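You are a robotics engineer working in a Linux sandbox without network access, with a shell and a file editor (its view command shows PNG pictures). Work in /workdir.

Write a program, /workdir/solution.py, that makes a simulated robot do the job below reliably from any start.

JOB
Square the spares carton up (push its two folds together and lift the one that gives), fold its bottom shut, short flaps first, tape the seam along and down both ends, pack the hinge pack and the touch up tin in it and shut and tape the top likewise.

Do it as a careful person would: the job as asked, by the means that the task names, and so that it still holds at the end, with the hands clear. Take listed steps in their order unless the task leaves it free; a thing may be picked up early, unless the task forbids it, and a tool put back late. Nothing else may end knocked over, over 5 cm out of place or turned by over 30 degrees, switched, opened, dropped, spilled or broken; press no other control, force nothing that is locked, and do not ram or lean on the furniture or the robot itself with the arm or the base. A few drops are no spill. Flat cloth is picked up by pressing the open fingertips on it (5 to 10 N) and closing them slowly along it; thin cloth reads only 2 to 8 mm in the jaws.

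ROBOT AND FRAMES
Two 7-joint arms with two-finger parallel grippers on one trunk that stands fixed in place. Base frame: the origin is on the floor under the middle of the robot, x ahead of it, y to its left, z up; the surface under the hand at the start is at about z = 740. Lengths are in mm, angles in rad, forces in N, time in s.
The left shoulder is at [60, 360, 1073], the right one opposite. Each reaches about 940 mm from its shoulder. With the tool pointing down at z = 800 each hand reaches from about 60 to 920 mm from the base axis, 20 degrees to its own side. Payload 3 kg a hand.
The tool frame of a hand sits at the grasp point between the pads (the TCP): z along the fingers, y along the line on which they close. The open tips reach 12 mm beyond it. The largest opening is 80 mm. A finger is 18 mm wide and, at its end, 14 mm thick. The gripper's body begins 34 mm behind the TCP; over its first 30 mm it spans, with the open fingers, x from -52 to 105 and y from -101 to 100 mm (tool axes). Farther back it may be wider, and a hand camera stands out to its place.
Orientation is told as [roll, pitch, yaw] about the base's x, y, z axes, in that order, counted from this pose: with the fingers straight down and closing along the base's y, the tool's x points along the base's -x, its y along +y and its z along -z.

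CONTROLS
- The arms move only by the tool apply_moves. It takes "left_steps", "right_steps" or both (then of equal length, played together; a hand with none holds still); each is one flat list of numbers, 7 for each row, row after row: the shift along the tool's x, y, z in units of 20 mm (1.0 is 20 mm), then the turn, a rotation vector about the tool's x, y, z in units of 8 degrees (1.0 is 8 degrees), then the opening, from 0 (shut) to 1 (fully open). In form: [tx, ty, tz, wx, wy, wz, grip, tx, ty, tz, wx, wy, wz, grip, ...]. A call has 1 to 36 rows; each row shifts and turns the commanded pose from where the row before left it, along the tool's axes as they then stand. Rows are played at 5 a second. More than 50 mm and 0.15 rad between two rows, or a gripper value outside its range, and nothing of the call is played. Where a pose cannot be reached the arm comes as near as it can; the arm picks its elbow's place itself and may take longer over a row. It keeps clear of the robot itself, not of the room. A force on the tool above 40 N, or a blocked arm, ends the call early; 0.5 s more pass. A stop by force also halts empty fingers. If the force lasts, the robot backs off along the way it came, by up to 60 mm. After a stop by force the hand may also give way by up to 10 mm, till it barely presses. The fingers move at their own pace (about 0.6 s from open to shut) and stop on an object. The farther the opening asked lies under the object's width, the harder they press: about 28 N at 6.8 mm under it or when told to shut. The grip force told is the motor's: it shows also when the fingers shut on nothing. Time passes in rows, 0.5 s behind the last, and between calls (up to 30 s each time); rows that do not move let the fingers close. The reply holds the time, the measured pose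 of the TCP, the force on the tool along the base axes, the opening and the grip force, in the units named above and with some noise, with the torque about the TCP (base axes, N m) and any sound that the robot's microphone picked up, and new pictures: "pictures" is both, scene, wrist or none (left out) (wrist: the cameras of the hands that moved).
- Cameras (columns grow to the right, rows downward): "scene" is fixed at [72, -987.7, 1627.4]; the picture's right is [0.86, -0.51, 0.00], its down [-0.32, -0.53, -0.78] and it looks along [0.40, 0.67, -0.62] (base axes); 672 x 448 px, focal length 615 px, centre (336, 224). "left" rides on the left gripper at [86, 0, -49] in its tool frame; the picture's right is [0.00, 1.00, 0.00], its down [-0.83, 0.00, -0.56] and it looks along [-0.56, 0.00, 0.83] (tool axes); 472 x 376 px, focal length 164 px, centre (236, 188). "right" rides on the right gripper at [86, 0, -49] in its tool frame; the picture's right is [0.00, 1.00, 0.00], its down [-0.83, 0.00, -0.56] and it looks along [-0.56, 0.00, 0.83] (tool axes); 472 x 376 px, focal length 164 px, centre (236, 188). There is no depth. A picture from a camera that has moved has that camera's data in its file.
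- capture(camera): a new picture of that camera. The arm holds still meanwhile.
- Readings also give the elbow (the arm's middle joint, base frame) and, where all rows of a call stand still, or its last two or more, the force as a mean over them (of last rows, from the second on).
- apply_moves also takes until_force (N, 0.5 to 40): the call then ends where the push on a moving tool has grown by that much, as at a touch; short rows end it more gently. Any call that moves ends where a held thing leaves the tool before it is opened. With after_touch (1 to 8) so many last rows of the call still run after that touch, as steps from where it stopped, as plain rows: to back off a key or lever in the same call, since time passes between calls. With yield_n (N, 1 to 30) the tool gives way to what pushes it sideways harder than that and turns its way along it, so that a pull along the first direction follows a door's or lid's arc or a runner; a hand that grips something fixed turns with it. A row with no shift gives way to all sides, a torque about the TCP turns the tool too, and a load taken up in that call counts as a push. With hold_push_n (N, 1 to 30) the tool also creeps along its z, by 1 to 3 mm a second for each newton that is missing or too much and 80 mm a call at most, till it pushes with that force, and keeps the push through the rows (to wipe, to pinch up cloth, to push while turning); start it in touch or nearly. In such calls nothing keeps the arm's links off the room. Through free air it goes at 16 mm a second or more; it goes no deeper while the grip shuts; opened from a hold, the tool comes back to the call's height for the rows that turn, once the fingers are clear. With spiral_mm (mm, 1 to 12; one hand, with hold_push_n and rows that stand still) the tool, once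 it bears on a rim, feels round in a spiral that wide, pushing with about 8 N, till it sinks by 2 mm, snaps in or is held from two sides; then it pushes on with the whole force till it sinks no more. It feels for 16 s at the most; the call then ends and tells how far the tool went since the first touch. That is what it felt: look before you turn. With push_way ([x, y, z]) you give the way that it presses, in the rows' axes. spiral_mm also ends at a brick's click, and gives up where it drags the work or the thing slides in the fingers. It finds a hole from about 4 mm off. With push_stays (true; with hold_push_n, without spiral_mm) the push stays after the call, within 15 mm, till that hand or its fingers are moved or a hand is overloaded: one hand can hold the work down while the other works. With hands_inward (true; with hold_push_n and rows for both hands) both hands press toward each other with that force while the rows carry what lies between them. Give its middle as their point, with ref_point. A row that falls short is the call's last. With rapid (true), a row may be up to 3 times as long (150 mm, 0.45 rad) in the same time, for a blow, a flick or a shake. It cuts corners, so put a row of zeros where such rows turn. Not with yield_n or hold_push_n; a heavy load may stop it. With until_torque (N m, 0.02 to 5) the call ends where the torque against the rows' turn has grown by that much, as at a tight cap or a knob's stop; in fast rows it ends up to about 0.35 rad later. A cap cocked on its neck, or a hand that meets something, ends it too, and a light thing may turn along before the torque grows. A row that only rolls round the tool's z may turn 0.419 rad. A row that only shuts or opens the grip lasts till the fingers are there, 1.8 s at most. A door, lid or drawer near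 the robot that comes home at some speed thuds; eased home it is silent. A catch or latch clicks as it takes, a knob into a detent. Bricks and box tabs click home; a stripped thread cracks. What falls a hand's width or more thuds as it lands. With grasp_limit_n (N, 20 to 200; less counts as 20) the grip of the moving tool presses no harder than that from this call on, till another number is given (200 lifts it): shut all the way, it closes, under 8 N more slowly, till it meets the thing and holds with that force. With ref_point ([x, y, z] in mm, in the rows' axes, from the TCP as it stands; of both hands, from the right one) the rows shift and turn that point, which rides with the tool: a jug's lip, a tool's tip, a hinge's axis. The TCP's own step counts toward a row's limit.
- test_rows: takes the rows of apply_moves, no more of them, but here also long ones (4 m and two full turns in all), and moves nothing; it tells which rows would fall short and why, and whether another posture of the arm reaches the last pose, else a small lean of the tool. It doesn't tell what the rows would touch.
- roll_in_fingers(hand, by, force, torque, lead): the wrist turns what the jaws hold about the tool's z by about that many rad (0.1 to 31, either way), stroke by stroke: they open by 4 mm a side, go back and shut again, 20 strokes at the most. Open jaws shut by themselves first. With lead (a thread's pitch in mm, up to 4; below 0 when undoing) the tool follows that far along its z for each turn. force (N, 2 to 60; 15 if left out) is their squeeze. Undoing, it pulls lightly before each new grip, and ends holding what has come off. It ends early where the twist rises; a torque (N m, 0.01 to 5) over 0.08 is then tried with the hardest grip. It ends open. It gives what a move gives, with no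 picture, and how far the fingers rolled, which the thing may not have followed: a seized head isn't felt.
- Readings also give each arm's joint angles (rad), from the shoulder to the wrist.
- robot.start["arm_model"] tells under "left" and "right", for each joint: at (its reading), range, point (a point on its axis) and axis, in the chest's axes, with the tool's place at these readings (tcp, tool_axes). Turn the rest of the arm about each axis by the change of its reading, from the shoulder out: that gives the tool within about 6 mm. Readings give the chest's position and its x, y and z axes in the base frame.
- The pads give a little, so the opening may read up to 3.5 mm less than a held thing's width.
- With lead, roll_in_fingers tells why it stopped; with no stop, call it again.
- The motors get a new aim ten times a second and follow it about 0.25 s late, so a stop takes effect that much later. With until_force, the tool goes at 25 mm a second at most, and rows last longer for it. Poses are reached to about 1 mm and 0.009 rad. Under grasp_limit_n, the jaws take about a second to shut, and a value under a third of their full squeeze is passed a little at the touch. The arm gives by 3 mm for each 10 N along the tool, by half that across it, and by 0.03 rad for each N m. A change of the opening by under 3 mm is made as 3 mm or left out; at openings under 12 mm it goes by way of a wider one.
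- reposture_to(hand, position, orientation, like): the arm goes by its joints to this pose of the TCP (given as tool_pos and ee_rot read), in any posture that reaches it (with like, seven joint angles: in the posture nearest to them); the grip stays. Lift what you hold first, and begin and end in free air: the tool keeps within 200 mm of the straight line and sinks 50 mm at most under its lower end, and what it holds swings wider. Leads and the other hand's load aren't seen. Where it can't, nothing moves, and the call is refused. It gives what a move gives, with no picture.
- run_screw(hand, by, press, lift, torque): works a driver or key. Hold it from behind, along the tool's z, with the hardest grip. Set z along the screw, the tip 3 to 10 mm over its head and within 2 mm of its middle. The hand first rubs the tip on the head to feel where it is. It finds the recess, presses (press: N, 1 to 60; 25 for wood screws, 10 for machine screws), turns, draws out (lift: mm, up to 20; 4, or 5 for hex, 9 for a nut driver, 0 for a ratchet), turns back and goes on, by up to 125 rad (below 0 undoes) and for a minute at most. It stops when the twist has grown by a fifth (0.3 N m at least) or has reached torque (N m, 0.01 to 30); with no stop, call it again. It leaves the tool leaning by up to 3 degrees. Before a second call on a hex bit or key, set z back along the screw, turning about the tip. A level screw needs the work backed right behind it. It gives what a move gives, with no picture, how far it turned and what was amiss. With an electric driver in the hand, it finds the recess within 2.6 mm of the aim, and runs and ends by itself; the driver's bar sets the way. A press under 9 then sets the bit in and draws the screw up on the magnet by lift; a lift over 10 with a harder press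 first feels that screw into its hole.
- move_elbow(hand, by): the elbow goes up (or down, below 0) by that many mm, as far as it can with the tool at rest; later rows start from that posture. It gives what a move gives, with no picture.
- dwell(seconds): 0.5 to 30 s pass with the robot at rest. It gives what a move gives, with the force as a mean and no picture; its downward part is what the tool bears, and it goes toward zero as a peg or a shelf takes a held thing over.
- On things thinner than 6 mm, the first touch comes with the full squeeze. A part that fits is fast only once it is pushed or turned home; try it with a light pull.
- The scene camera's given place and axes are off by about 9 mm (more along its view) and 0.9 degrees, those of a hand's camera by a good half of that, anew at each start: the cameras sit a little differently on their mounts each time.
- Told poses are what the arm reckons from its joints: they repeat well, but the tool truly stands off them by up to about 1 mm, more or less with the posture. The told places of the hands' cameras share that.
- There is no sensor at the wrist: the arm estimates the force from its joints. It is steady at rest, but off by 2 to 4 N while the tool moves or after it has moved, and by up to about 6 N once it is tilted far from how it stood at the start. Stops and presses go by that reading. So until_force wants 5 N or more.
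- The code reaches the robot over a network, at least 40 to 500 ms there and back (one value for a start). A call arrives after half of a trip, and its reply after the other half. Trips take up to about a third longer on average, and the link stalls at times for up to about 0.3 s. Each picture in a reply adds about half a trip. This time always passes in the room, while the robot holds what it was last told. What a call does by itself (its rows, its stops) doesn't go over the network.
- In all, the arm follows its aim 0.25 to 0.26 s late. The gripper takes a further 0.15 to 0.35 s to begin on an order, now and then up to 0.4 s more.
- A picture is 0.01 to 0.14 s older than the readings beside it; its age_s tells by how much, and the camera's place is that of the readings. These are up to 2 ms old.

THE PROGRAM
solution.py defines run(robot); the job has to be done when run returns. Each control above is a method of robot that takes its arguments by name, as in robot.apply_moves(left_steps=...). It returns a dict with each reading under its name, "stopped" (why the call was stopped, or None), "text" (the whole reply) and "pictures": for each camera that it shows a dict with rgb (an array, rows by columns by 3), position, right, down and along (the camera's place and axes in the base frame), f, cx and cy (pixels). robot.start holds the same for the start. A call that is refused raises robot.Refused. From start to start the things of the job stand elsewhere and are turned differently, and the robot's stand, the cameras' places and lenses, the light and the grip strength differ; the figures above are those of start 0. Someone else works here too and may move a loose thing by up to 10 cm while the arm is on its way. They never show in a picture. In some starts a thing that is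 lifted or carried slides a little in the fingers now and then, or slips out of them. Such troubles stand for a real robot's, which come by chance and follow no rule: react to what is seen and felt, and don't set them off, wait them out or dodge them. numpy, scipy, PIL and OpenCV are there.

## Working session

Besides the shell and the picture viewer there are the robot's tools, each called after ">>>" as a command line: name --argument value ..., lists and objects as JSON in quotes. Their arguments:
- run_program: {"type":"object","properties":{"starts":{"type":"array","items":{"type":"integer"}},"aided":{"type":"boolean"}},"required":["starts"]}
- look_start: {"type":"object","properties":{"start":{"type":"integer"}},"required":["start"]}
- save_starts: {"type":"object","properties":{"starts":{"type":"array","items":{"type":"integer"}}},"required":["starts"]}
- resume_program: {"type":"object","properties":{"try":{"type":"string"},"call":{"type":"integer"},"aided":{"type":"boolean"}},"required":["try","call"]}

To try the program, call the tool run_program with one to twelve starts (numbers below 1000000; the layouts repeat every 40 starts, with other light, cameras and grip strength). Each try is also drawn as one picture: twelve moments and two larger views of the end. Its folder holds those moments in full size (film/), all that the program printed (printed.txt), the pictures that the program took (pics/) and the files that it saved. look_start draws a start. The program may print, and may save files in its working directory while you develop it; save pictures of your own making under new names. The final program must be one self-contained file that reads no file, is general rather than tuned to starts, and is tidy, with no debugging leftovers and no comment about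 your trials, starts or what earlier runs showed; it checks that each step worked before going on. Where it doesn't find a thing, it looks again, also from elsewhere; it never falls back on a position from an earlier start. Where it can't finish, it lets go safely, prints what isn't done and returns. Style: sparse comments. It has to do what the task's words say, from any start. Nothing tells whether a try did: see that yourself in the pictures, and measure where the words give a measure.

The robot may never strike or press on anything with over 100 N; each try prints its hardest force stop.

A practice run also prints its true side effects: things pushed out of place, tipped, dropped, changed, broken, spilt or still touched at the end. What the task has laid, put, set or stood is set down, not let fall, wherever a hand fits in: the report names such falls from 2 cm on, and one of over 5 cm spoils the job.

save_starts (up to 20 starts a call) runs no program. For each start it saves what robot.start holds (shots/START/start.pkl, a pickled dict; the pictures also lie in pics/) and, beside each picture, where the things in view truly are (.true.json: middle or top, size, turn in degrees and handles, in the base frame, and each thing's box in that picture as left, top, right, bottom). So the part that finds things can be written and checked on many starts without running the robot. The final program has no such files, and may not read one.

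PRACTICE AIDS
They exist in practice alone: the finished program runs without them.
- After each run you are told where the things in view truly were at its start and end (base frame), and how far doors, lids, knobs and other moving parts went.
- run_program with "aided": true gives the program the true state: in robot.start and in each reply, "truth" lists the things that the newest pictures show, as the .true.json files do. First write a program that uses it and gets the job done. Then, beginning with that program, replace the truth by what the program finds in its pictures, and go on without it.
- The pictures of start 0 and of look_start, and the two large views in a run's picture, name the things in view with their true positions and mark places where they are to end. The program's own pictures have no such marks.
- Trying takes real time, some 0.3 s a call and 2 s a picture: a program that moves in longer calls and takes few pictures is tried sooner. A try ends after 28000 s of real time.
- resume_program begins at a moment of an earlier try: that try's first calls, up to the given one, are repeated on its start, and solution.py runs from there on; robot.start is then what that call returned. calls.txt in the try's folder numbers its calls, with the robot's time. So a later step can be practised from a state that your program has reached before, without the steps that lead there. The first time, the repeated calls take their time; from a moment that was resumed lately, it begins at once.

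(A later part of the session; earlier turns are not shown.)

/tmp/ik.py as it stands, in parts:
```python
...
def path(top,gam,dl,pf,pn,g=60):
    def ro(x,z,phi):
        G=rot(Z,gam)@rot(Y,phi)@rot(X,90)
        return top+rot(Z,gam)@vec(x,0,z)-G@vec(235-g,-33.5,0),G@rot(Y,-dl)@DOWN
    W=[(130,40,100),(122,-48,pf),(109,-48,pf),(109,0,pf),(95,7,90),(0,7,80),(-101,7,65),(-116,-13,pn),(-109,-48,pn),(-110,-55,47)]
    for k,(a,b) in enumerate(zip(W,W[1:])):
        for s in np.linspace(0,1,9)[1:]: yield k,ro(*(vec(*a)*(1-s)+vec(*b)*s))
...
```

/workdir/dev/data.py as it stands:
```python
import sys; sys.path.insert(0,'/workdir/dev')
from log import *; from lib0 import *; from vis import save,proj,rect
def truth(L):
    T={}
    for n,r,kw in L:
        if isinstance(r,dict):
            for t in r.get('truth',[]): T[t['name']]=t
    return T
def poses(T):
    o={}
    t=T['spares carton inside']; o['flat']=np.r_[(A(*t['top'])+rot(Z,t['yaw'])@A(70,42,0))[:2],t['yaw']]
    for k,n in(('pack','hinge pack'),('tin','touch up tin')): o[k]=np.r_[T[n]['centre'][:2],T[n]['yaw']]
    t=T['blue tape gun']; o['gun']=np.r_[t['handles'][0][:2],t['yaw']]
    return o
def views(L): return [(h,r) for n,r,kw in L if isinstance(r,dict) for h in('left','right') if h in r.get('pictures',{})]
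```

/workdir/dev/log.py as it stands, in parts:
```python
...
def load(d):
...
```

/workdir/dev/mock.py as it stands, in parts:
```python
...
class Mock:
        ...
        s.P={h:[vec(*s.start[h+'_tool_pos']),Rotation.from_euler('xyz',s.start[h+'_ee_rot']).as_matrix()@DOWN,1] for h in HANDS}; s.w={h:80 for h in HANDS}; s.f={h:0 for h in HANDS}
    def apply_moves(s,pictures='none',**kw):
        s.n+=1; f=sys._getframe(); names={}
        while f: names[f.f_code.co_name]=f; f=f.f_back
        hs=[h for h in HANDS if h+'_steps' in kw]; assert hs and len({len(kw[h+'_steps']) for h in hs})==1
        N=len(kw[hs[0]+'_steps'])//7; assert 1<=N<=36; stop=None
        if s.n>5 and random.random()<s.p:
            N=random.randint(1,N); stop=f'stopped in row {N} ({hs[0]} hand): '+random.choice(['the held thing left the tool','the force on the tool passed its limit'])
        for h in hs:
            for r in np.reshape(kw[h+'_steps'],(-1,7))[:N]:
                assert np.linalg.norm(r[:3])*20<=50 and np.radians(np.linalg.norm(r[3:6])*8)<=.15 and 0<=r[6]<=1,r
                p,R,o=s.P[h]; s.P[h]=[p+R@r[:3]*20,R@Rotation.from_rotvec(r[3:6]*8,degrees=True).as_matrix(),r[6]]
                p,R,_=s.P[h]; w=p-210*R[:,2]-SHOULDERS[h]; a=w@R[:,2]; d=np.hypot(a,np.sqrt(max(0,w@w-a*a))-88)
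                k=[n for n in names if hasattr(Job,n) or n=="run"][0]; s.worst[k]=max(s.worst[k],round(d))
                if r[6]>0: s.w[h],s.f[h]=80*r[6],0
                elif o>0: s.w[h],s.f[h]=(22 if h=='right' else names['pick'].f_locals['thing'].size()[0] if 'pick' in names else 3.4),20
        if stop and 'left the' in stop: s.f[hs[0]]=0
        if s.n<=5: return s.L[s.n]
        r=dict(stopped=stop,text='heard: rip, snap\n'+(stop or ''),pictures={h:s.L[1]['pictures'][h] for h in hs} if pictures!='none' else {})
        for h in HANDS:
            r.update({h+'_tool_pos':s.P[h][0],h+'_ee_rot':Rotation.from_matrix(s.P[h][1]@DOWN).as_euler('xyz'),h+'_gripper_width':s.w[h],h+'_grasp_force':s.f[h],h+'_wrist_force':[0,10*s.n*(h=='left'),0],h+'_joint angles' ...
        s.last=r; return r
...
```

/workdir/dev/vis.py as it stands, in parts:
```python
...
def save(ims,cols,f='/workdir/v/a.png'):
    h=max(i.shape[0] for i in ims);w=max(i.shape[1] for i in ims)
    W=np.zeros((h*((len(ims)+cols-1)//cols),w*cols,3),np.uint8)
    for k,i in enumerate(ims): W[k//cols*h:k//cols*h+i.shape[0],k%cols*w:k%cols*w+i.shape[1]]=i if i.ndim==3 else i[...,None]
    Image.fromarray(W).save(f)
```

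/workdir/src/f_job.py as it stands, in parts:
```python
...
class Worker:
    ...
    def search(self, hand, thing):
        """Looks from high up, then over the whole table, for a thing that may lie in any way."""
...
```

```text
truly, parts that move: spares carton back bottom flap turns from 90 (shut) to 0 (open) degrees: 0 at the start, 0 to 90.3 on the way, 90 at the end; spares carton left top flap turns from 90 (shut) to 0 (open) degrees: 0 at the start, -0.7 to 93.4 on the way, 90 at the end; spares carton back wall turns from 90 (shut) to 0 (open) degrees: 178 at the start, 79.4 to 178 on the way, 90.2 at the end; spares carton front top flap turns from 90 (shut) to 0 (open) degrees: 0 at the start, -67.3 to 90.3 on the way, 90.3 at the end; spares carton left wall turns from 90 (shut) to 0 (open) degrees: 2 at the start, 2 to 100.6 on the way, 89.8 at the end; spares carton back top flap turns from 90 (shut) to 0 (open) degrees: 0 at the start, -66.9 to 90.3 on the way, 90.3 at the end; spares carton front bottom flap turns from 90 (shut) to 0 (open) degrees: 0 at the start, 0 to 90.3 on the way, 90 at the end; spares carton left bottom flap turns from 90 (shut) to 0 (open) degrees: 0 at the start, 0 to 93.9 on the way, 89.7 at the end
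Could not take gun: the hand is empty.
The tape was not run to its end: stopped in row 28 (right hand): the force on the tool passed its limit at 48 N (the readings are from after the stop); the commanded pose is now the measured one.
Could not tape: the hand is empty.
The tape was not run to its end: it does not take.
The carton is packed, and shut and taped at both ends.

start 115: the program ran to its end; ended at 813 s after 334 calls; force stops 0; side effects: none; picture: runs/064_start115/film.png
truly, at the start (base frame, mm): spares carton middle [624.0, -99.0, 742.0], turned -63.0 degrees; hinge pack middle [698.0, 113.0, 760.0], turned 53.0 degrees; spares carton inside top [586.0, -119.0, 813.0], turned -63.0 degrees; touch up tin middle [818.0, 56.0, 769.0], turned 137.0 degrees; circuit breaker middle [685.0, 375.0, 778.0], turned -90.0 degrees; spares carton back bottom flap middle [614.0, -262.0, 751.0], turned to 0.0 degrees (shut 90.0, open 0.0); circuit breaker middle [685.0, 425.0, 778.0], turned -90.0 degrees; spares carton front bottom flap middle [549.0, -138.0, 742.0], turned to 0.0 degrees (shut 90.0, open 0.0); spares carton left bottom flap middle [539.0, -109.0, 748.0], turned to 0.0 degrees (shut 90.0, open 0.0); circuit breaker middle [815.0, 390.0, 778.0], turned -90.0 degrees; spares carton back wall middle [688.0, -223.0, 751.0], turned to 178.0 degrees (shut 90.0, open 0.0); thumb screw middle [585.0, 460.0, 758.0], turned -90.0 degrees; spares carton left top flap middle [681.0, -36.0, 748.0], turned to 0.0 degrees (shut 90.0, open 0.0); spares carton left wall middle [610.0, -73.0, 748.0], turned to 2.0 degrees (shut 90.0, open 0.0); circuit breaker middle [815.0, 440.0, 778.0], turned -90.0 degrees; fault current switch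 middle [685.0, 490.0, 778.0], turned -90.0 degrees
truly, at the end (base frame, mm): spares carton middle [594.0, 47.0, 790.0], turned 0.0 degrees; spares carton back top flap middle [595.0, -61.0, 838.0], turned to 90.3 degrees (shut 90.0, open 0.0); spares carton front top flap middle [594.0, 11.0, 838.0], turned to 90.3 degrees (shut 90.0, open 0.0); spares carton left top flap middle [528.0, -25.0, 834.0], turned to 90.0 degrees (shut 90.0, open 0.0); spares carton right top flap middle [660.0, -25.0, 834.0], turned to 90.0 degrees (shut 90.0, open 0.0); spares carton back wall middle [595.0, -97.0, 790.0], turned to 90.2 degrees (shut 90.0, open 0.0); spares carton left wall middle [492.0, -25.0, 790.0], turned to 89.8 degrees (shut 90.0, open 0.0); circuit breaker middle [685.0, 375.0, 778.0], turned -90.0 degrees; circuit breaker middle [685.0, 425.0, 778.0], turned -90.0 degrees; thumb screw middle [585.0, 460.0, 758.0], turned -90.0 degrees; circuit breaker middle [815.0, 390.0, 778.0], turned -90.0 degrees
truly, parts that move: spares carton back bottom flap turns from 90 (shut) to 0 (open) degrees: 0 at the start, 0 to 90.3 on the way, 90 at the end; spares carton front bottom flap turns from 90 (shut) to 0 (open) degrees: 0 at the start, 0 to 90.1 on the way, 90 at the end; spares carton left bottom flap turns from 90 (shut) to 0 (open) degrees: 0 at the start, 0 to 93.2 on the way, 89.7 at the end; spares carton back wall turns from 90 (shut) to 0 (open) degrees: 178 at the start, 76.4 to 178 on the way, 90.2 at the end; spares carton left top flap turns from 90 (shut) to 0 (open) degrees: 0 at the start, -1 to 93.5 on the way, 90 at the end; spares carton left wall turns from 90 (shut) to 0 (open) degrees: 2 at the start, 2 to 103.6 on the way, 89.8 at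 the end; spares carton front top flap turns from 90 (shut) to 0 (open) degrees: 0 at the start, -67.2 to 90.3 on the way, 90.3 at the end; spares carton back top flap turns from 90 (shut) to 0 (open) degrees: 0 at the start, -66.8 to 90.3 on the way, 90.3 at the end
Could not set aside: the hand is empty.
Could not put in: the hand is empty.
The carton is packed, and shut and taped at both ends.

start 130: the program ran to its end; ended at 831 s after 320 calls; force stops 0; side effects: none; picture: runs/064_start130/film.png
truly, at the start (base frame, mm): spares carton middle [753.0, -150.0, 742.0], turned -112.0 degrees; hinge pack middle [672.0, 24.0, 760.0], turned 120.0 degrees; spares carton inside top [714.0, -134.0, 813.0], turned -112.0 degrees; touch up tin middle [806.0, 73.0, 769.0], turned 52.0 degrees; circuit breaker middle [735.0, 375.0, 778.0], turned -90.0 degrees; circuit breaker middle [735.0, 425.0, 778.0], turned -90.0 degrees; thumb screw middle [635.0, 460.0, 758.0], turned -90.0 degrees; circuit breaker middle [865.0, 390.0, 778.0], turned -90.0 degrees; spares carton right bottom flap middle [616.0, -278.0, 744.0], turned to -0.0 degrees (shut 90.0, open 0.0); spares carton back bottom flap middle [623.0, -248.0, 751.0], turned to 0.0 degrees (shut 90.0, open 0.0); fault current switch middle [735.0, 490.0, 778.0], turned -90.0 degrees; circuit breaker middle [865.0, 440.0, 778.0], turned -90.0 degrees; spares carton left bottom flap middle [690.0, -92.0, 748.0], turned to 0.0 degrees (shut 90.0, open 0.0); spares carton right wall middle [690.0, -308.0, 744.0], turned to 2.0 degrees (shut 90.0, open 0.0); spares carton back wall middle [701.0, -279.0, 751.0], turned to 178.0 degrees (shut 90.0, open 0.0); spares carton front bottom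 flap middle [675.0, -118.0, 742.0], turned to 0.0 degrees (shut 90.0, open 0.0)
truly, at the end (base frame, mm): spares carton middle [631.0, 34.0, 790.0], turned 1.0 degrees; spares carton back top flap middle [633.0, -74.0, 838.0], turned to 90.3 degrees (shut 90.0, open 0.0); spares carton front top flap middle [631.0, -2.0, 838.0], turned to 90.3 degrees (shut 90.0, open 0.0); spares carton left top flap middle [566.0, -39.0, 834.0], turned to 89.9 degrees (shut 90.0, open 0.0); spares carton right top flap middle [699.0, -38.0, 834.0], turned to 90.0 degrees (shut 90.0, open 0.0); spares carton back wall middle [634.0, -110.0, 790.0], turned to 90.6 degrees (shut 90.0, open 0.0); spares carton left wall middle [530.0, -40.0, 790.0], turned to 89.4 degrees (shut 90.0, open 0.0); circuit breaker middle [735.0, 375.0, 778.0], turned -90.0 degrees; circuit breaker middle [735.0, 425.0, 778.0], turned -90.0 degrees; blue tape gun middle [733.0, -514.0, 769.0], turned 10.0 degrees
truly, parts that move: spares carton right bottom flap turns from 90 (shut) to 0 (open) degrees: -0 at the start, -0 to 94.2 on the way, 89.7 at the end; spares carton back bottom flap turns from 90 (shut) to 0 (open) degrees: 0 at the start, -0.2 to 90.3 on the way, 90 at the end; spares carton left bottom flap turns from 90 (shut) to 0 (open) degrees: 0 at the start, 0 to 93.6 on the way, 89.7 at the end; spares carton right wall turns from 90 (shut) to 0 (open) degrees: 2 at the start, 2 to 104.8 on the way, 89.4 at the end; spares carton back wall turns from 90 (shut) to 0 (open) degrees: 178 at the start, 75.2 to 178 on the way, 90.6 at the end; spares carton front bottom flap turns from 90 (shut) to 0 (open) degrees: 0 at the start, 0 to 90.1 on the way, 90 at the end; spares carton right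 top flap turns from 90 (shut) to 0 (open) degrees: -0 at the start, -0 to 93.7 on the way, 90 at the end; spares carton back top flap turns from 90 (shut) to 0 (open) degrees: 0 at the start, -66.5 to 90.3 on the way, 90.3 at the end
Could not set aside: the hand is empty.
The carton is packed, and shut and taped at both ends.

start 137: the program ran to its end; ended at 713 s after 290 calls; force stops 0; side effects: none; picture: runs/064_start137/film.png
truly, at the start (base frame, mm): hinge pack middle [838.0, 65.0, 760.0], turned 23.0 degrees; spares carton inside top [712.0, -149.0, 813.0], turned -117.0 degrees; touch up tin middle [819.0, 204.0, 769.0], turned -36.0 degrees; spares carton back bottom flap middle [611.0, -255.0, 751.0], turned to 0.0 degrees (shut 90.0, open 0.0); spares carton back wall middle [685.0, -293.0, 751.0], turned to 178.0 degrees (shut 90.0, open 0.0); spares carton back top flap middle [760.0, -331.0, 751.0], turned to 0.0 degrees (shut 90.0, open 0.0); spares carton front bottom flap middle [674.0, -130.0, 742.0], turned to 0.0 degrees (shut 90.0, open 0.0); spares carton left bottom flap middle [692.0, -105.0, 748.0], turned to 0.0 degrees (shut 90.0, open 0.0); spares carton left wall middle [763.0, -142.0, 748.0], turned to 2.0 degrees (shut 90.0, open 0.0); thumb screw middle [635.0, 460.0, 758.0], turned -90.0 degrees; spares carton front top flap middle [824.0, -207.0, 742.0], turned to 0.0 degrees (shut 90.0, open 0.0); spares carton left top flap middle [834.0, -178.0, 748.0], turned to 0.0 degrees (shut 90.0, open 0.0)
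truly, at the end (base frame, mm): spares carton middle [627.0, 32.0, 790.0], turned 1.0 degrees; spares carton back top flap middle [631.0, -76.0, 838.0], turned to 90.3 degrees (shut 90.0, open 0.0); spares carton front top flap middle [628.0, -4.0, 838.0], turned to 90.3 degrees (shut 90.0, open 0.0); spares carton left top flap middle [563.0, -42.0, 834.0], turned to 89.9 degrees (shut 90.0, open 0.0); spares carton right top flap middle [696.0, -38.0, 834.0], turned to 89.9 degrees (shut 90.0, open 0.0); spares carton back wall middle [632.0, -112.0, 790.0], turned to 90.3 degrees (shut 90.0, open 0.0); spares carton left wall middle [528.0, -43.0, 790.0], turned to 89.7 degrees (shut 90.0, open 0.0); circuit breaker middle [735.0, 375.0, 778.0], turned -90.0 degrees; circuit breaker middle [735.0, 425.0, 778.0], turned -90.0 degrees
truly, parts that move: spares carton back bottom flap turns from 90 (shut) to 0 (open) degrees: 0 at the start, 0 to 90.3 on the way, 90 at the end; spares carton back wall turns from 90 (shut) to 0 (open) degrees: 178 at the start, 73.9 to 178 on the way, 90.3 at the end; spares carton back top flap turns from 90 (shut) to 0 (open) degrees: 0 at the start, -65.3 to 90.3 on the way, 90.3 at the end; spares carton front bottom flap turns from 90 (shut) to 0 (open) degrees: 0 at the start, 0 to 90.2 on the way, 90 at the end; spares carton left bottom flap turns from 90 (shut) to 0 (open) degrees: 0 at the start, 0 to 93.3 on the way, 89.7 at the end; spares carton left wall turns from 90 (shut) to 0 (open) degrees: 2 at the start, 2 to 106.1 on the way, 89.7 at the end; spares carton front top flap turns from 90 (shut) to 0 (open) degrees: 0 at the start, -66.5 to 90.3 on the way, 90.3 at the end; spares carton left top flap turns from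 90 (shut) to 0 (open) degrees: 0 at the start, -0.8 to 93.4 on the way, 89.9 at the end
The carton is packed, and shut and taped at both ends.

start 139: the program ran to its end; ended at 755 s after 301 calls; force stops 0; side effects: none; picture: runs/064_start139/film.png
truly, at the start (base frame, mm): spares carton middle [562.0, -93.0, 742.0], turned -63.0 degrees; hinge pack middle [641.0, 194.0, 760.0], turned -57.0 degrees; spares carton inside top [525.0, -112.0, 813.0], turned -63.0 degrees; touch up tin middle [797.0, 84.0, 769.0], turned 41.0 degrees; circuit breaker middle [635.0, 375.0, 778.0], turned -90.0 degrees; spares carton back bottom flap middle [552.0, -255.0, 751.0], turned to 0.0 degrees (shut 90.0, open 0.0); spares carton front bottom flap middle [488.0, -131.0, 742.0], turned to 0.0 degrees (shut 90.0, open 0.0); spares carton left bottom flap middle [478.0, -102.0, 748.0], turned to 0.0 degrees (shut 90.0, open 0.0); circuit breaker middle [635.0, 425.0, 778.0], turned -90.0 degrees; spares carton back wall middle [626.0, -217.0, 751.0], turned to 178.0 degrees (shut 90.0, open 0.0); spares carton left wall middle [549.0, -66.0, 748.0], turned to 2.0 degrees (shut 90.0, open 0.0); spares carton right bottom flap middle [569.0, -280.0, 744.0], turned to -0.0 degrees (shut 90.0, open 0.0); circuit breaker middle [765.0, 390.0, 778.0], turned -90.0 degrees; circuit breaker middle [765.0, 440.0, 778.0], turned -90.0 degrees; spares carton left top flap middle [620.0, -29.0, 748.0], turned to 0.0 degrees (shut 90.0, open 0.0); spares carton back top flap middle [701.0, -179.0, 751.0], turned to 0.0 degrees (shut 90.0, open 0.0)
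truly, at the end (base frame, mm): spares carton middle [594.0, 50.0, 790.0], turned 0.0 degrees; spares carton back top flap middle [594.0, -58.0, 838.0], turned to 90.3 degrees (shut 90.0, open 0.0); spares carton front top flap middle [594.0, 14.0, 838.0], turned to 90.3 degrees (shut 90.0, open 0.0); spares carton left top flap middle [528.0, -22.0, 834.0], turned to 89.9 degrees (shut 90.0, open 0.0); spares carton right top flap middle [660.0, -22.0, 834.0], turned to 89.9 degrees (shut 90.0, open 0.0); spares carton back wall middle [594.0, -94.0, 790.0], turned to 90.2 degrees (shut 90.0, open 0.0); spares carton left wall middle [492.0, -22.0, 790.0], turned to 89.8 degrees (shut 90.0, open 0.0); circuit breaker middle [635.0, 375.0, 778.0], turned -90.0 degrees; circuit breaker middle [635.0, 425.0, 778.0], turned -90.0 degrees; spares carton leaflet middle [964.0, -210.0, 873.0], turned -86.0 degrees; circuit breaker middle [765.0, 390.0, 778.0], turned -90.0 degrees; thumb screw middle [535.0, 460.0, 758.0], turned -90.0 degrees
truly, parts that move: spares carton back bottom flap turns from 90 (shut) to 0 (open) degrees: 0 at the start, -0.1 to 90.1 on the way, 90 at the end; spares carton front bottom flap turns from 90 (shut) to 0 (open) degrees: 0 at the start, 0 to 90 on the way, 90 at the end; spares carton left bottom flap turns from 90 (shut) to 0 (open) degrees: 0 at the start, 0 to 93.7 on the way, 89.7 at the end; spares carton back wall turns from 90 (shut) to 0 (open) degrees: 178 at the start, 76.1 to 178 on the way, 90.2 at the end; spares carton left wall turns from 90 (shut) to 0 (open) degrees: 2 at the start, 2 to 103.9 on the way, 89.8 at the end; spares carton right bottom flap turns from 90 (shut) to 0 (open) degrees: -0 at the start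, -0.1 to 93.7 on the way, 89.7 at the end; spares carton left top flap turns from 90 (shut) to 0 (open) degrees: 0 at the start, -0.9 to 93.9 on the way, 89.9 at the end; spares carton back top flap turns from 90 (shut) to 0 (open) degrees: 0 at the start, -68 to 90.3 on the way, 90.3 at the end
The carton is packed, and shut and taped at both ends.

start 135: the program ran to its end; ended at 827 s after 319 calls; force stops 0; side effects: none; picture: runs/064_start135/film.png
truly, at the start (base frame, mm): spares carton middle [700.0, -160.0, 742.0], turned -90.0 degrees; hinge pack middle [864.0, -17.0, 760.0], turned -100.0 degrees; spares carton inside top [658.0, -160.0, 813.0], turned -90.0 degrees; touch up tin middle [692.0, 83.0, 769.0], turned -20.0 degrees; spares carton back bottom flap middle [616.0, -300.0, 751.0], turned to 0.0 degrees (shut 90.0, open 0.0); spares carton right bottom flap middle [620.0, -330.0, 744.0], turned to -0.0 degrees (shut 90.0, open 0.0); spares carton back wall middle [700.0, -300.0, 751.0], turned to 178.0 degrees (shut 90.0, open 0.0); spares carton right wall middle [700.0, -330.0, 744.0], turned to 2.0 degrees (shut 90.0, open 0.0); spares carton front bottom flap middle [616.0, -160.0, 742.0], turned to 0.0 degrees (shut 90.0, open 0.0); spares carton left bottom flap middle [620.0, -130.0, 748.0], turned to 0.0 degrees (shut 90.0, open 0.0); circuit breaker middle [685.0, 325.0, 778.0], turned -90.0 degrees; spares carton right top flap middle [780.0, -330.0, 744.0], turned to -0.0 degrees (shut 90.0, open 0.0); spares carton back top flap middle [784.0, -300.0, 751.0], turned to 0.0 degrees (shut 90.0, open 0.0); spares carton left wall middle [700.0, -130.0, 748.0], turned to 2.0 degrees (shut 90.0,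 open 0.0); blue tape gun middle [709.0, -546.0, 769.0], turned 10.0 degrees; circuit breaker middle [685.0, 375.0, 778.0], turned -90.0 degrees
truly, at the end (base frame, mm): spares carton middle [594.0, 46.0, 790.0], turned 0.0 degrees; spares carton back top flap middle [595.0, -62.0, 838.0], turned to 90.3 degrees (shut 90.0, open 0.0); spares carton front top flap middle [594.0, 10.0, 838.0], turned to 90.3 degrees (shut 90.0, open 0.0); spares carton left top flap middle [528.0, -26.0, 834.0], turned to 90.0 degrees (shut 90.0, open 0.0); spares carton right top flap middle [661.0, -26.0, 834.0], turned to 90.0 degrees (shut 90.0, open 0.0); spares carton back wall middle [595.0, -98.0, 790.0], turned to 90.2 degrees (shut 90.0, open 0.0); spares carton left wall middle [493.0, -27.0, 790.0], turned to 89.8 degrees (shut 90.0, open 0.0); spares carton right wall middle [696.0, -25.0, 790.0], turned to 89.8 degrees (shut 90.0, open 0.0); circuit breaker middle [685.0, 325.0, 778.0], turned -90.0 degrees; circuit breaker middle [685.0, 375.0, 778.0], turned -90.0 degrees; thumb screw middle [585.0, 410.0, 758.0], turned -90.0 degrees; circuit breaker middle [815.0, 340.0, 778.0], turned -90.0 degrees; fault current switch middle [685.0, 440.0, 778.0], turned -90.0 degrees; circuit breaker middle [815.0, 390.0, 778.0], turned -90.0 degrees
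truly, parts that move: spares carton back bottom flap turns from 90 (shut) to 0 (open) degrees: 0 at the start, 0 to 90.3 on the way, 90 at the end; spares carton right bottom flap turns from 90 (shut) to 0 (open) degrees: -0 at the start, -0 to 93.6 on the way, 89.7 at the end; spares carton back wall turns from 90 (shut) to 0 (open) degrees: 178 at the start, 76.3 to 178 on the way, 90.2 at the end; spares carton right wall turns from 90 (shut) to 0 (open) degrees: 2 at the start, 2 to 103.7 on the way, 89.8 at the end; spares carton front bottom flap turns from 90 (shut) to 0 (open) degrees: 0 at the start, 0 to 90.1 on the way, 90 at the end; spares carton left bottom flap turns from 90 (shut) to 0 (open) degrees: 0 at the start, 0 to 93.8 on the way, 89.7 at the end; spares carton right top flap turns from 90 (shut) to 0 (open) degrees: -0 at the start, -0.2 to 92.3 on the way, 90 at the end; spares carton back top flap turns from 90 (shut) to 0 (open) degrees: 0 at the start, -66.5 to 90.3 on the way, 90.3 at the end
Could not tape: the hand is empty.
Could not take gun: the hand is empty.
The carton is packed, and shut and taped at both ends.

start 103: the program ran to its end; ended at 801 s after 289 calls; force stops 0; side effects: none; picture: runs/064_start103/film.png
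truly, at the start (base frame, mm): spares carton middle [688.0, 30.0, 742.0], turned -73.0 degrees; hinge pack middle [770.0, 215.0, 760.0], turned -101.0 degrees; spares carton inside top [648.0, 18.0, 813.0], turned -73.0 degrees; touch up tin middle [815.0, 341.0, 769.0], turned 156.0 degrees; spares carton back bottom flap middle [648.0, -128.0, 751.0], turned to 0.0 degrees (shut 90.0, open 0.0); spares carton right bottom flap middle [660.0, -156.0, 744.0], turned to -0.0 degrees (shut 90.0, open 0.0); spares carton front bottom flap middle [608.0, 6.0, 742.0], turned to 0.0 degrees (shut 90.0, open 0.0); spares carton left bottom flap middle [603.0, 36.0, 748.0], turned to 0.0 degrees (shut 90.0, open 0.0); spares carton back wall middle [728.0, -104.0, 751.0], turned to 178.0 degrees (shut 90.0, open 0.0); spares carton right wall middle [737.0, -133.0, 744.0], turned to 2.0 degrees (shut 90.0, open 0.0); spares carton left wall middle [679.0, 59.0, 748.0], turned to 2.0 degrees (shut 90.0, open 0.0); thumb screw middle [635.0, 560.0, 758.0], turned -90.0 degrees; spares carton back top flap middle [808.0, -80.0, 751.0], turned to 0.0 degrees (shut 90.0, open 0.0); spares carton right top flap middle [813.0, -110.0, 744.0], turned to -0.0 degrees (shut 90.0, open 0.0); blue tape gun middle [747.0, -390.0, 769.0], turned -1.0 degrees
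truly, at the end (base frame, mm): spares carton middle [631.0, 34.0, 790.0], turned 1.0 degrees; spares carton back top flap middle [634.0, -74.0, 838.0], turned to 90.3 degrees (shut 90.0, open 0.0); spares carton front top flap middle [632.0, -1.0, 838.0], turned to 90.3 degrees (shut 90.0, open 0.0); spares carton left top flap middle [567.0, -39.0, 834.0], turned to 90.0 degrees (shut 90.0, open 0.0); spares carton right top flap middle [699.0, -36.0, 834.0], turned to 90.0 degrees (shut 90.0, open 0.0); spares carton back wall middle [634.0, -109.0, 790.0], turned to 90.2 degrees (shut 90.0, open 0.0); spares carton left wall middle [531.0, -40.0, 790.0], turned to 89.8 degrees (shut 90.0, open 0.0); spares carton right wall middle [735.0, -36.0, 790.0], turned to 89.8 degrees (shut 90.0, open 0.0); blue tape gun middle [747.0, -392.0, 769.0], turned -2.0 degrees
truly, parts that move: spares carton back bottom flap turns from 90 (shut) to 0 (open) degrees: 0 at the start, -0.2 to 90.3 on the way, 90 at the end; spares carton right bottom flap turns from 90 (shut) to 0 (open) degrees: -0 at the start, -0.1 to 92.4 on the way, 89.7 at the end; spares carton front bottom flap turns from 90 (shut) to 0 (open) degrees: 0 at the start, 0 to 90.3 on the way, 90 at the end; spares carton left bottom flap turns from 90 (shut) to 0 (open) degrees: 0 at the start, 0 to 93.9 on the way, 89.7 at the end; spares carton back wall turns from 90 (shut) to 0 (open) degrees: 178 at the start, 74.5 to 178 on the way, 90.2 at the end; spares carton right wall turns from 90 (shut) to 0 (open) degrees: 2 at the start, 2 to 105.5 on the way, 89.8 at the end; spares carton left wall turns from 90 (shut) to 0 (open) degrees: 2 at the start, 2 to 105.5 on the way, 89.8 at the end; spares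 carton back top flap turns from 90 (shut) to 0 (open) degrees: 0 at the start, -66.5 to 90.3 on the way, 90.3 at the end
The carton is packed, and shut and taped at both ends.
```

```bash
cd /workdir; ls runs/064_start101 runs/064_start101/pics | head -80 | tr '\n' ' '; sed -n 110,174p runs/064_start101/calls.txt | cut -c1-70 | tr '\n' ';' | sed 's/apply_moves//g'
```

```text
runs/064_start101: calls.txt film film.png pics printed.txt solution.py  runs/064_start101/pics: 000_left.json 000_left.png 000_right.json 000_right.png 000_scene.json 000_scene.png 001_left.json 001_left.png 001_right.json 001_right.png 002_left.json 002_left.png 002_right.json 002_right.png 004_left.json 004_left.png 004_right.json 004_right.png 005_left.json 005_left.png 005_right.json 005_right.png 007_left.json 007_left.png 007_right.json 007_right.png 010_left.json 010_left.png 015_left.json 015_left.png 024_left.json 024_left.png 025_left.json 025_left.png 025_right.json 025_right.png 028_left.json 028_left.png 033_left.json 033_left.png 042_left.json 042_left.png 044_left.json 044_left.png 044_right.json 044_right.png 051_left.json 051_left.png 051_right.json 051_right.png 058_left.json 058_left.png 058_right.json 058_right.png 073_left.json 073_left.png 073_right.json 073_right.png 085_left.json 085_left.png 085_right.json 085_right.png 092_left.json 092_left.png 092_right.json 092_right.png 103_left.json 103_left.png 103_right.json 103_right.png 111_left.json 110 289.0 s ;111 291.3 s ;112 293.4 s ;113 295.5 s ;114 297.4 s ;115 301.2 s ;116 303.3 s ;117 306.2 s ;118 310.9 s ;119 316.5 s ;120 317.8 s ;121 319.1 s ;122 320.6 s ;123 323.4 s ;124 328.1 s ;125 331.6 s ;126 333.8 s ;127 335.9 s ;128 338.5 s ;129 342.7 s ;130 344.5 s ;131 348.1 s ;132 351.1 s ;133 355.8 s ;134 360.3 s ;135 361.8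 s ;136 365.4 s ;137 378.9 s ;138 381.2 s reposture_to;139 386.2 s ;140 391.4 s ;141 393.3 s ;142 395.2 s ;143 397.5 s ;144 401.1 s ;145 414.1 s ;146 419.8 s ;147 424.9 s ;148 426.8 s ;149 428.6 s ;150 431.0 s ;151 434.6 s ;152 448.2 s ;153 453.9 s ;154 459.0 s ;155 460.9 s ;156 462.6 s ;157 464.7 s ;158 468.3 s ;159 482.3 s ;160 488.0 s ;161 493.2 s ;162 495.1 s ;163 497.0 s ;164 499.8 s ;165 504.2 s ;166 517.9 s ;167 523.9 s ;168 529.0 s ;169 530.9 s ;170 532.8 s ;171 535.0 s ;172 538.7 s ;173 552.4 s ;174 554.6 s ;
```

View /workdir/runs/064_start101/film.png

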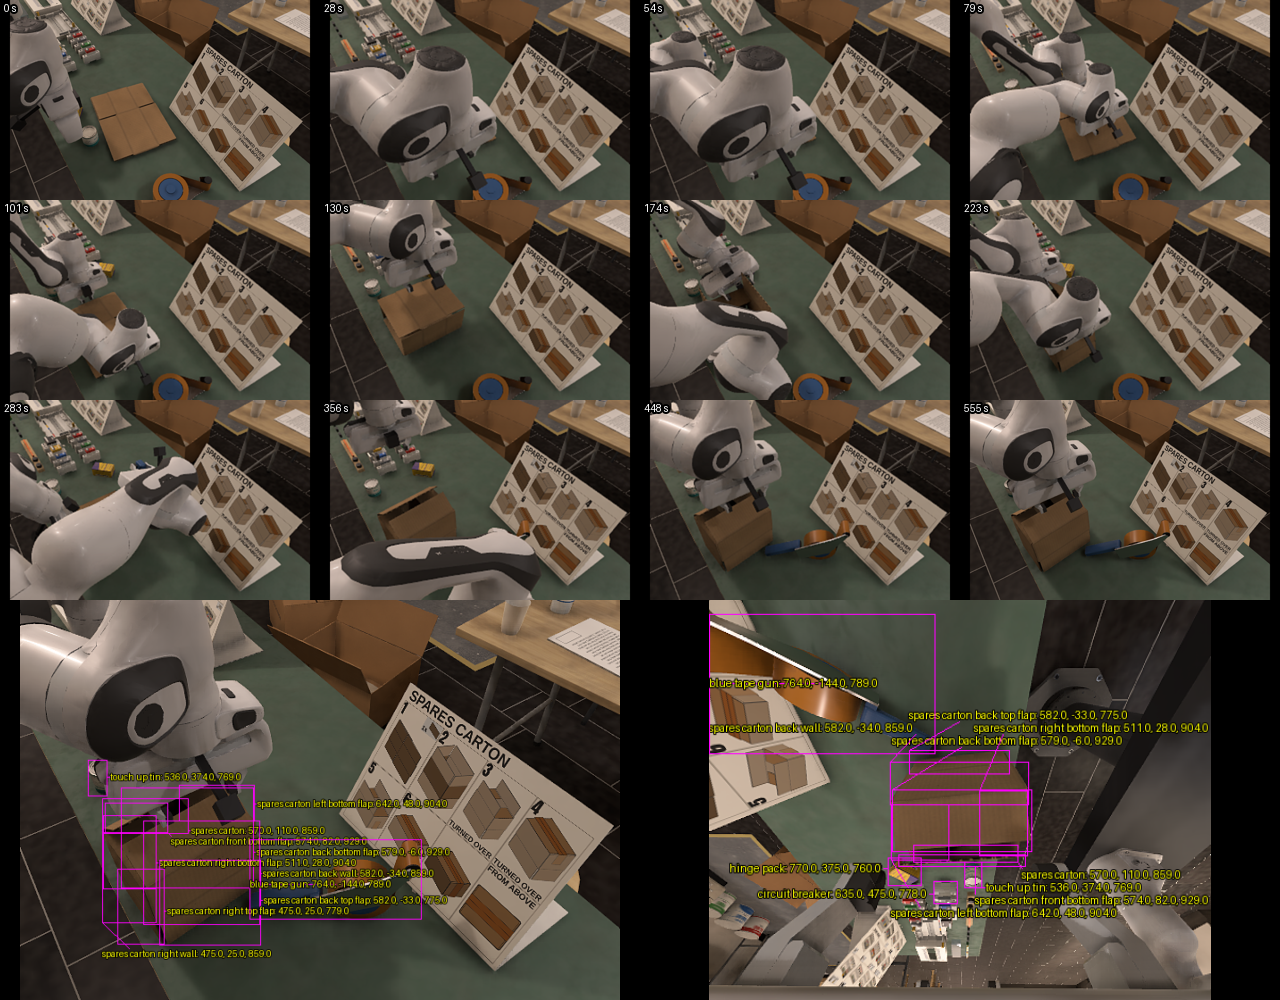

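```bash
cd /workdir && cat > dev/slips.py <<'E'
import glob,re,sys,os
import numpy as np
for d in sorted(glob.glob('/workdir/runs/*')):
    if int(d.split('/')[-1][:3])<int(sys.argv[1]) or not os.path.exists(d+'/out.txt'): continue
    last={}; t0={}
    txt=open(d+'/out.txt').read()
    if 'REPLAY' in txt: continue
    for l in txt.split('\n'):
        m=re.match(r'#(\d+) (\w+):\d+ t(\d+)',l)
        if not m: continue
        t=int(m[3])
        for k,pat in (('gun',r'in\[([^\]]*)\] p(\S+) d(\S+)'),('item',r'in\[([^\]]*)\] t(\S+)()')):
            g=re.search(pat,l)
            if k=='item' and m[2] not in('pick','set_aside','put_in'): last.pop(k,0); continue
            if g:
                v=np.array(g[1].split(),float)
                if k not in last: t0[k]=t
                elif np.linalg.norm(v-last[k])>(6 if k=='gun' else 4) : print(d.split('/')[-1],k,'#'+m[1],m[2],f'+{t-t0[k]}s',last[k],'->',g[0])
                last[k]=v
            elif k in last and (('R[' in l and k=='gun') or k=='item'):
                if 'left the tool' in l or (k=='gun' and m[2] not in('put_gun_back','turn_gun_over') and ' w2' not in l.split('R[')[1]): print(d.split('/')[-1],k,'#'+m[1],m[2],f'+{t-t0[k]}s LOST',re.findall(r'row \d+',l),re.findall('R\[[^\]]*\]' if k=='gun' else 'L\[[^\]]*\]',l))
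                if not(k=='gun' and ' w2' in l.split('R[')[1]): last.pop(k)
E
python3 -W ignore dev/slips.py 47 | grep -v " lay " | cut -c1-130
```

```text
047_start58 item #175 put_in +3s LOST ['row 5'] ['L[724 254 915]']
047_start76 item #13 set_aside +5s LOST ['row 6'] ['L[540 340 824]']
048_start36 item #163 put_in +3s LOST ['row 4'] ['L[781 293 883]']
048_start40 gun #106 draw_tape +31s [52. 20. -4.] -> in[50 1 -4] p0 d3
048_start40 gun #128 draw_tape +55s [47. 11. -4.] -> in[45 1 -4] p-1 d3
048_start76 item #145 put_in +3s LOST ['row 4'] ['L[539 340 875]']
049_start15 gun #263 take_gun +3s LOST ['row 14'] ['R[727 -518 865]']
049_start40 gun #112 draw_tape +29s [58. 11. -0.] -> in[56 1 -0] p0 d1
049_start40 gun #169 draw_tape +25s [59.  7. -1.] -> in[58 1 -0] p0 d0
051_start15 item #26 set_aside +8s LOST ['row 19'] ['L[597 250 848]']
051_start30 gun #136 put_gun_back +85s LOST ['row 9'] ['R[728 -572 845]']
051_start40 gun #105 draw_tape +29s [58. 12. -0.] -> in[57 1 -0] p0 d1
051_start40 gun #144 put_gun_back +98s [54. -6.  1.] -> in[53 -2 -4] p-1 d5
051_start40 gun #262 draw_tape +29s [57. 12. -0.] -> in[56 2 -1] p1 d1
052_start10 item #28 set_aside +3s LOST ['row 8'] ['L[663 112 849]']
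053_start10 item #13 set_aside +2s LOST ['row 4'] ['L[806 74 861]']
053_start10 item #41 set_aside +4s LOST ['row 10'] ['L[660 146 848]']
053_start10 gun #140 draw_tape +28s [56.  8. -1.] -> in[55 1 -1] p-0 d0
053_start10 gun #290 draw_tape +28s [54. 11. -1.] -> in[53 1 -2] p1 d1
053_start2 gun #94 take_gun +3s [58.  0. -1.] -> in[57 0 14] p0 d-4
053_start30 item #13 set_aside +2s LOST ['row 4'] ['L[856 68 863]']
053_start30 gun #124 draw_tape +17s LOST ['row 4'] ['R[713 -444 1081]']
058_start40 gun #164 draw_tape +29s [60. 10. -0.] -> in[58 2 -0] p1 d1
058_start40 gun #312 draw_tape +33s [57. 13. -1.] -> in[56 1 -1] p-0 d1
059_start11 item #186 put_in +9s [-6. -0. 18.] -> in[-3 0 21] t2
059_start11 item #200 put_in +2s LOST ['row 5'] ['L[746 221 906]']
059_start19 gun #94 take_gun +4s LOST ['row 14'] ['R[771 -512 864]']
059_start19 gun #280 retrace +20s LOST [] ['R[691 -474 964]']
059_start19 gun #301 retrace +20s LOST [] ['R[713 -496 947]']
059_start19 gun #322 retrace +21s LOST [] ['R[708 -488 952]']
059_start19 gun #343 retrace +20s LOST [] ['R[683 -462 972]']
059_start19 gun #364 retrace +21s LOST [] ['R[706 -487 951]']
059_start8 gun #105 draw_tape +29s [60.  7.  1.] -> in[59 0 1] p0 d-1
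059_start8 gun #249 draw_tape +29s [59.  7. -1.] -> in[59 0 -1] p-0 d-0
060_start19 item #14 set_aside +3s LOST ['row 3'] ['L[798 114 862]']
060_start19 item #27 set_aside +1s LOST ['row 4'] ['L[798 86 862]']
060_start19 item #205 put_in +2s LOST ['row 5'] ['L[539 275 910]']
060_start19 item #219 put_in +9s [-4. -0. 19.] -> in[-4 1 24] t2
060_start19 item #234 put_in +5s LOST ['row 3'] ['L[772 169 978]']
060_start20 gun #265 draw_tape +30s [57.  8. -1.] -> in[55 1 -0] p1 d-0
060_start22 item #180 put_in +4s LOST ['row 9'] ['L[574 184 964]']
060_start22 gun #260 take_gun +3s LOST ['row 9'] ['R[688 -432 833]']
061_start24 gun #249 draw_tape +20s [60. -0. -1.] -> in[-27 -0 -0] p-0 d-1
061_start24 gun #270 put_gun_back +14s LOST ['row 13'] ['R[653 -485 826]']
061_start24 gun #306 take_gun +3s LOST ['row 12'] ['R[671 -475 853]']
061_start25 gun #96 take_gun +1s LOST ['row 7'] ['R[726 -565 820]']
061_start32 gun #104 draw_tape +26s [58.  7.  0.] -> in[56 1 0] p1 d-1
061_start34 gun #107 draw_tape +27s [57.  6.  1.] -> in[56 0 0] p0 d-0
061_start34 gun #257 draw_tape +37s [54. 14. -3.] -> in[53 0 -2] p-0 d1
061_start37 gun #94 draw_tape +28s [58.  9. -0.] -> in[58 1 -1] p1 d0
061_start37 gun #238 draw_tape +26s [60.  7. -1.] -> in[59 0 -0] p-0 d-0
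```

View /workdir/runs/064_start110/film.png

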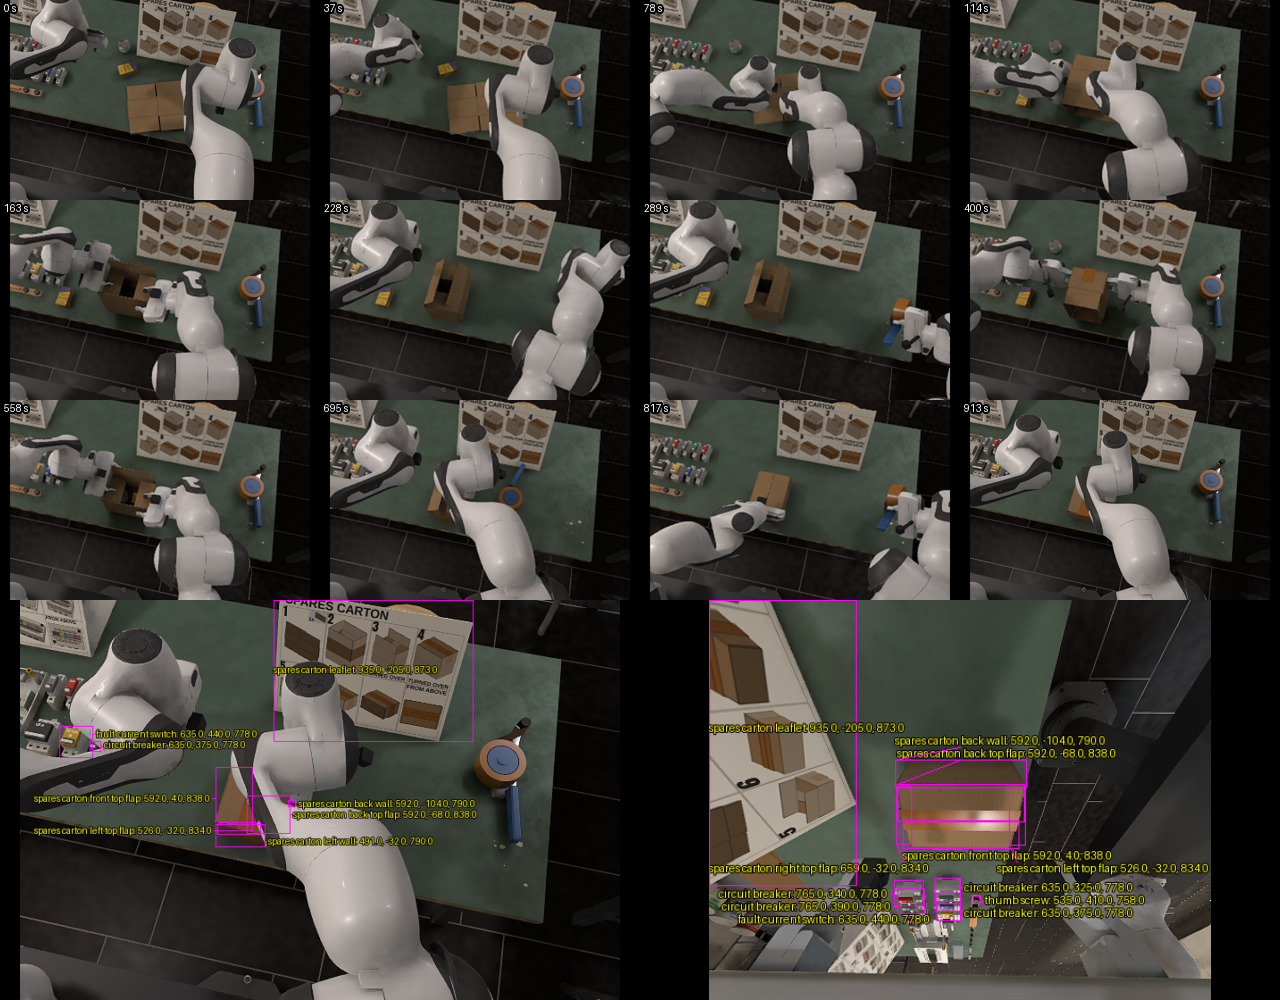

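```bash
cd /workdir; cat dev/t.py; python3 - <<'E'
import glob,sys,os
sys.path.insert(0,'dev'); from log import load
for d in sorted(glob.glob('runs/*')):
    if not os.path.exists(d+'/log.pkl'): continue
    n=int(d[5:8])
    if n>=59 or n in (39,): continue
    try: L=load(d)
    except Exception as e: continue
    k=[i for i,e in enumerate(L) if isinstance(e[1],dict) and 'right' in (e[1].get('pictures') or {}) and 19<e[1].get('right_gripper_width',0)<28 and e[1]['right_grasp_force']>10]
    if k: print(d,k)
E
```

```text
import sys,glob,time; sys.path.insert(0,'/workdir/dev')
from data import dirs,load,truth,poses,save
import data
for f in sorted(glob.glob('/workdir/src/*.py')): exec(compile(open(f).read(),f,'exec'))
np.set_printoptions(precision=2,suppress=True,linewidth=200)
def own_hand0(r,h):
    p=vec(*r[h+'_tool_pos']); R=Rotation.from_euler('xyz',r[h+'_ee_rot']).as_matrix()@DOWN; w=r[h+'_gripper_width']/2
    P=[np.r_[block((-13,13),(s*(w-6),s*(w+19)),(16,)),block((-15,15),(s*(w+8),s*(w+55)),(-34,))] for s in(1,-1)]+[block((-30,26),(-101,101),(-31,-80))]
    return [q@R.T+p for q in P]
def mkviews(L,cams=None,sel=None):
    cams=cams or {h:Camera() for h in HANDS}
    V=[]
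    for h,r in data.views(L):
        v=View(cams[h],r['pictures'][h],own_hand0(r,h)); v.h=h; v.r=r; V.append(v)
    for h in HANDS:
        if cams[h].tint is None: learn_tint(cams[h],[v for v in V if v.h==h])
    return cams,V
def draw(v,things,sc=2,crop=None,col=None):
    im=v.rgb.astype(np.uint8) if col is None else np.repeat((v.colours[col]*255).astype(np.uint8)[...,None],3,2)
    im=(im*(.6+.4*v.clear[...,None])).astype(np.uint8)
    im=cv2.resize(im,None,fx=sc,fy=sc,interpolation=cv2.INTER_CUBIC); allp=[]
    for t in things:
        S=t.solids(); P=v.project(np.concatenate([c for _,c in S])); i,j,s,n,c=v.outline(S); allp.append(P)
        for p in P[i]*(1-s)+P[j]*s: cv2.circle(im,tuple(np.round(((p+.5)*sc-.5)*16).astype(int).tolist()),12,(255,0,255),-1,cv2.LINE_AA,4)
    if crop:
        P=np.concatenate(allp); c=((P.min(0)+P.max(0))/2*sc); im=cv2.getRectSubPix(im,crop,(float(round(c[0]))+.5,float(round(c[1]))+.5))
    return im[::-1,::-1].copy()
import pickle
def sees(d):
    o=[]
    with open(d+'/see.pkl','rb') as f:
        while True:
            try: o.append(pickle.load(f))
            except EOFError: return o
def seeviews(L,s):
    r=L[s['n']][1]; V=[]
    for h,cv in zip([h for h in HANDS if h in r['pictures']],s['cams']):
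        c=Camera(); vars(c).update(cv); V.append(View(c,r['pictures'][h],own_hand0(r,h)))
    return V
runs/011_start36 [5, 9]
runs/012_start36 [5, 9]
runs/020_start36 [72]
runs/021_start36 [72]
runs/022_start36 [72]
runs/023_start36 [72, 118]
runs/024_start36 [72, 119, 121]
runs/025_start36 [72, 119, 121, 123, 125, 127, 129, 131]
runs/026_start36 [72]
runs/027_start36 [72]
runs/028_start36 [72]
runs/029_start36 [72]
runs/043_start40 [94, 99, 122]
runs/044_start40 [94, 99, 150]
runs/045_start40 [94, 99]
runs/046_start58 [94, 100, 153]
runs/046_start61 [89, 95, 127]
runs/046_start76 [72, 78, 111]
runs/047_start58 [94, 100, 130, 235, 241, 274]
runs/047_start61 [89, 95, 124, 218, 224, 254]
runs/048_start36 [74, 79, 114, 226, 231, 260]
runs/048_start40 [92, 97, 202]
runs/048_start76 [74, 79, 110, 222, 227, 256]
runs/052_start15 [89, 239]
runs/052_start4 [80, 224]
```

```bash
cd /workdir && python3 - <<'E'
import sys
sys.path.insert(0,'dev'); from log import load
import numpy as np
from PIL import Image
ims=[]
for d,ks in (('047_start58',(94,100,241)),('047_start61',(95,224)),('048_start76',(227,))):
    L=load('runs/'+d)
    for k in ks: ims.append(L[k][1]['pictures']['right']['rgb']); print(d,k,L[k][1]['right_tool_pos'])
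Image.fromarray(np.vstack([np.hstack(ims[:3]),np.hstack(ims[3:])])).save('v/a.png')
E
```

```text
047_start58 94 [646.8, -436.2, 768.9]
047_start58 100 [783.5, -26.2, 1028.8]
047_start58 241 [781.0, -19.5, 958.8]
047_start61 95 [787.1, 27.7, 1029.2]
047_start61 224 [789.3, 14.6, 959.8]
048_start76 227 [783.3, -17.5, 960.4]
```

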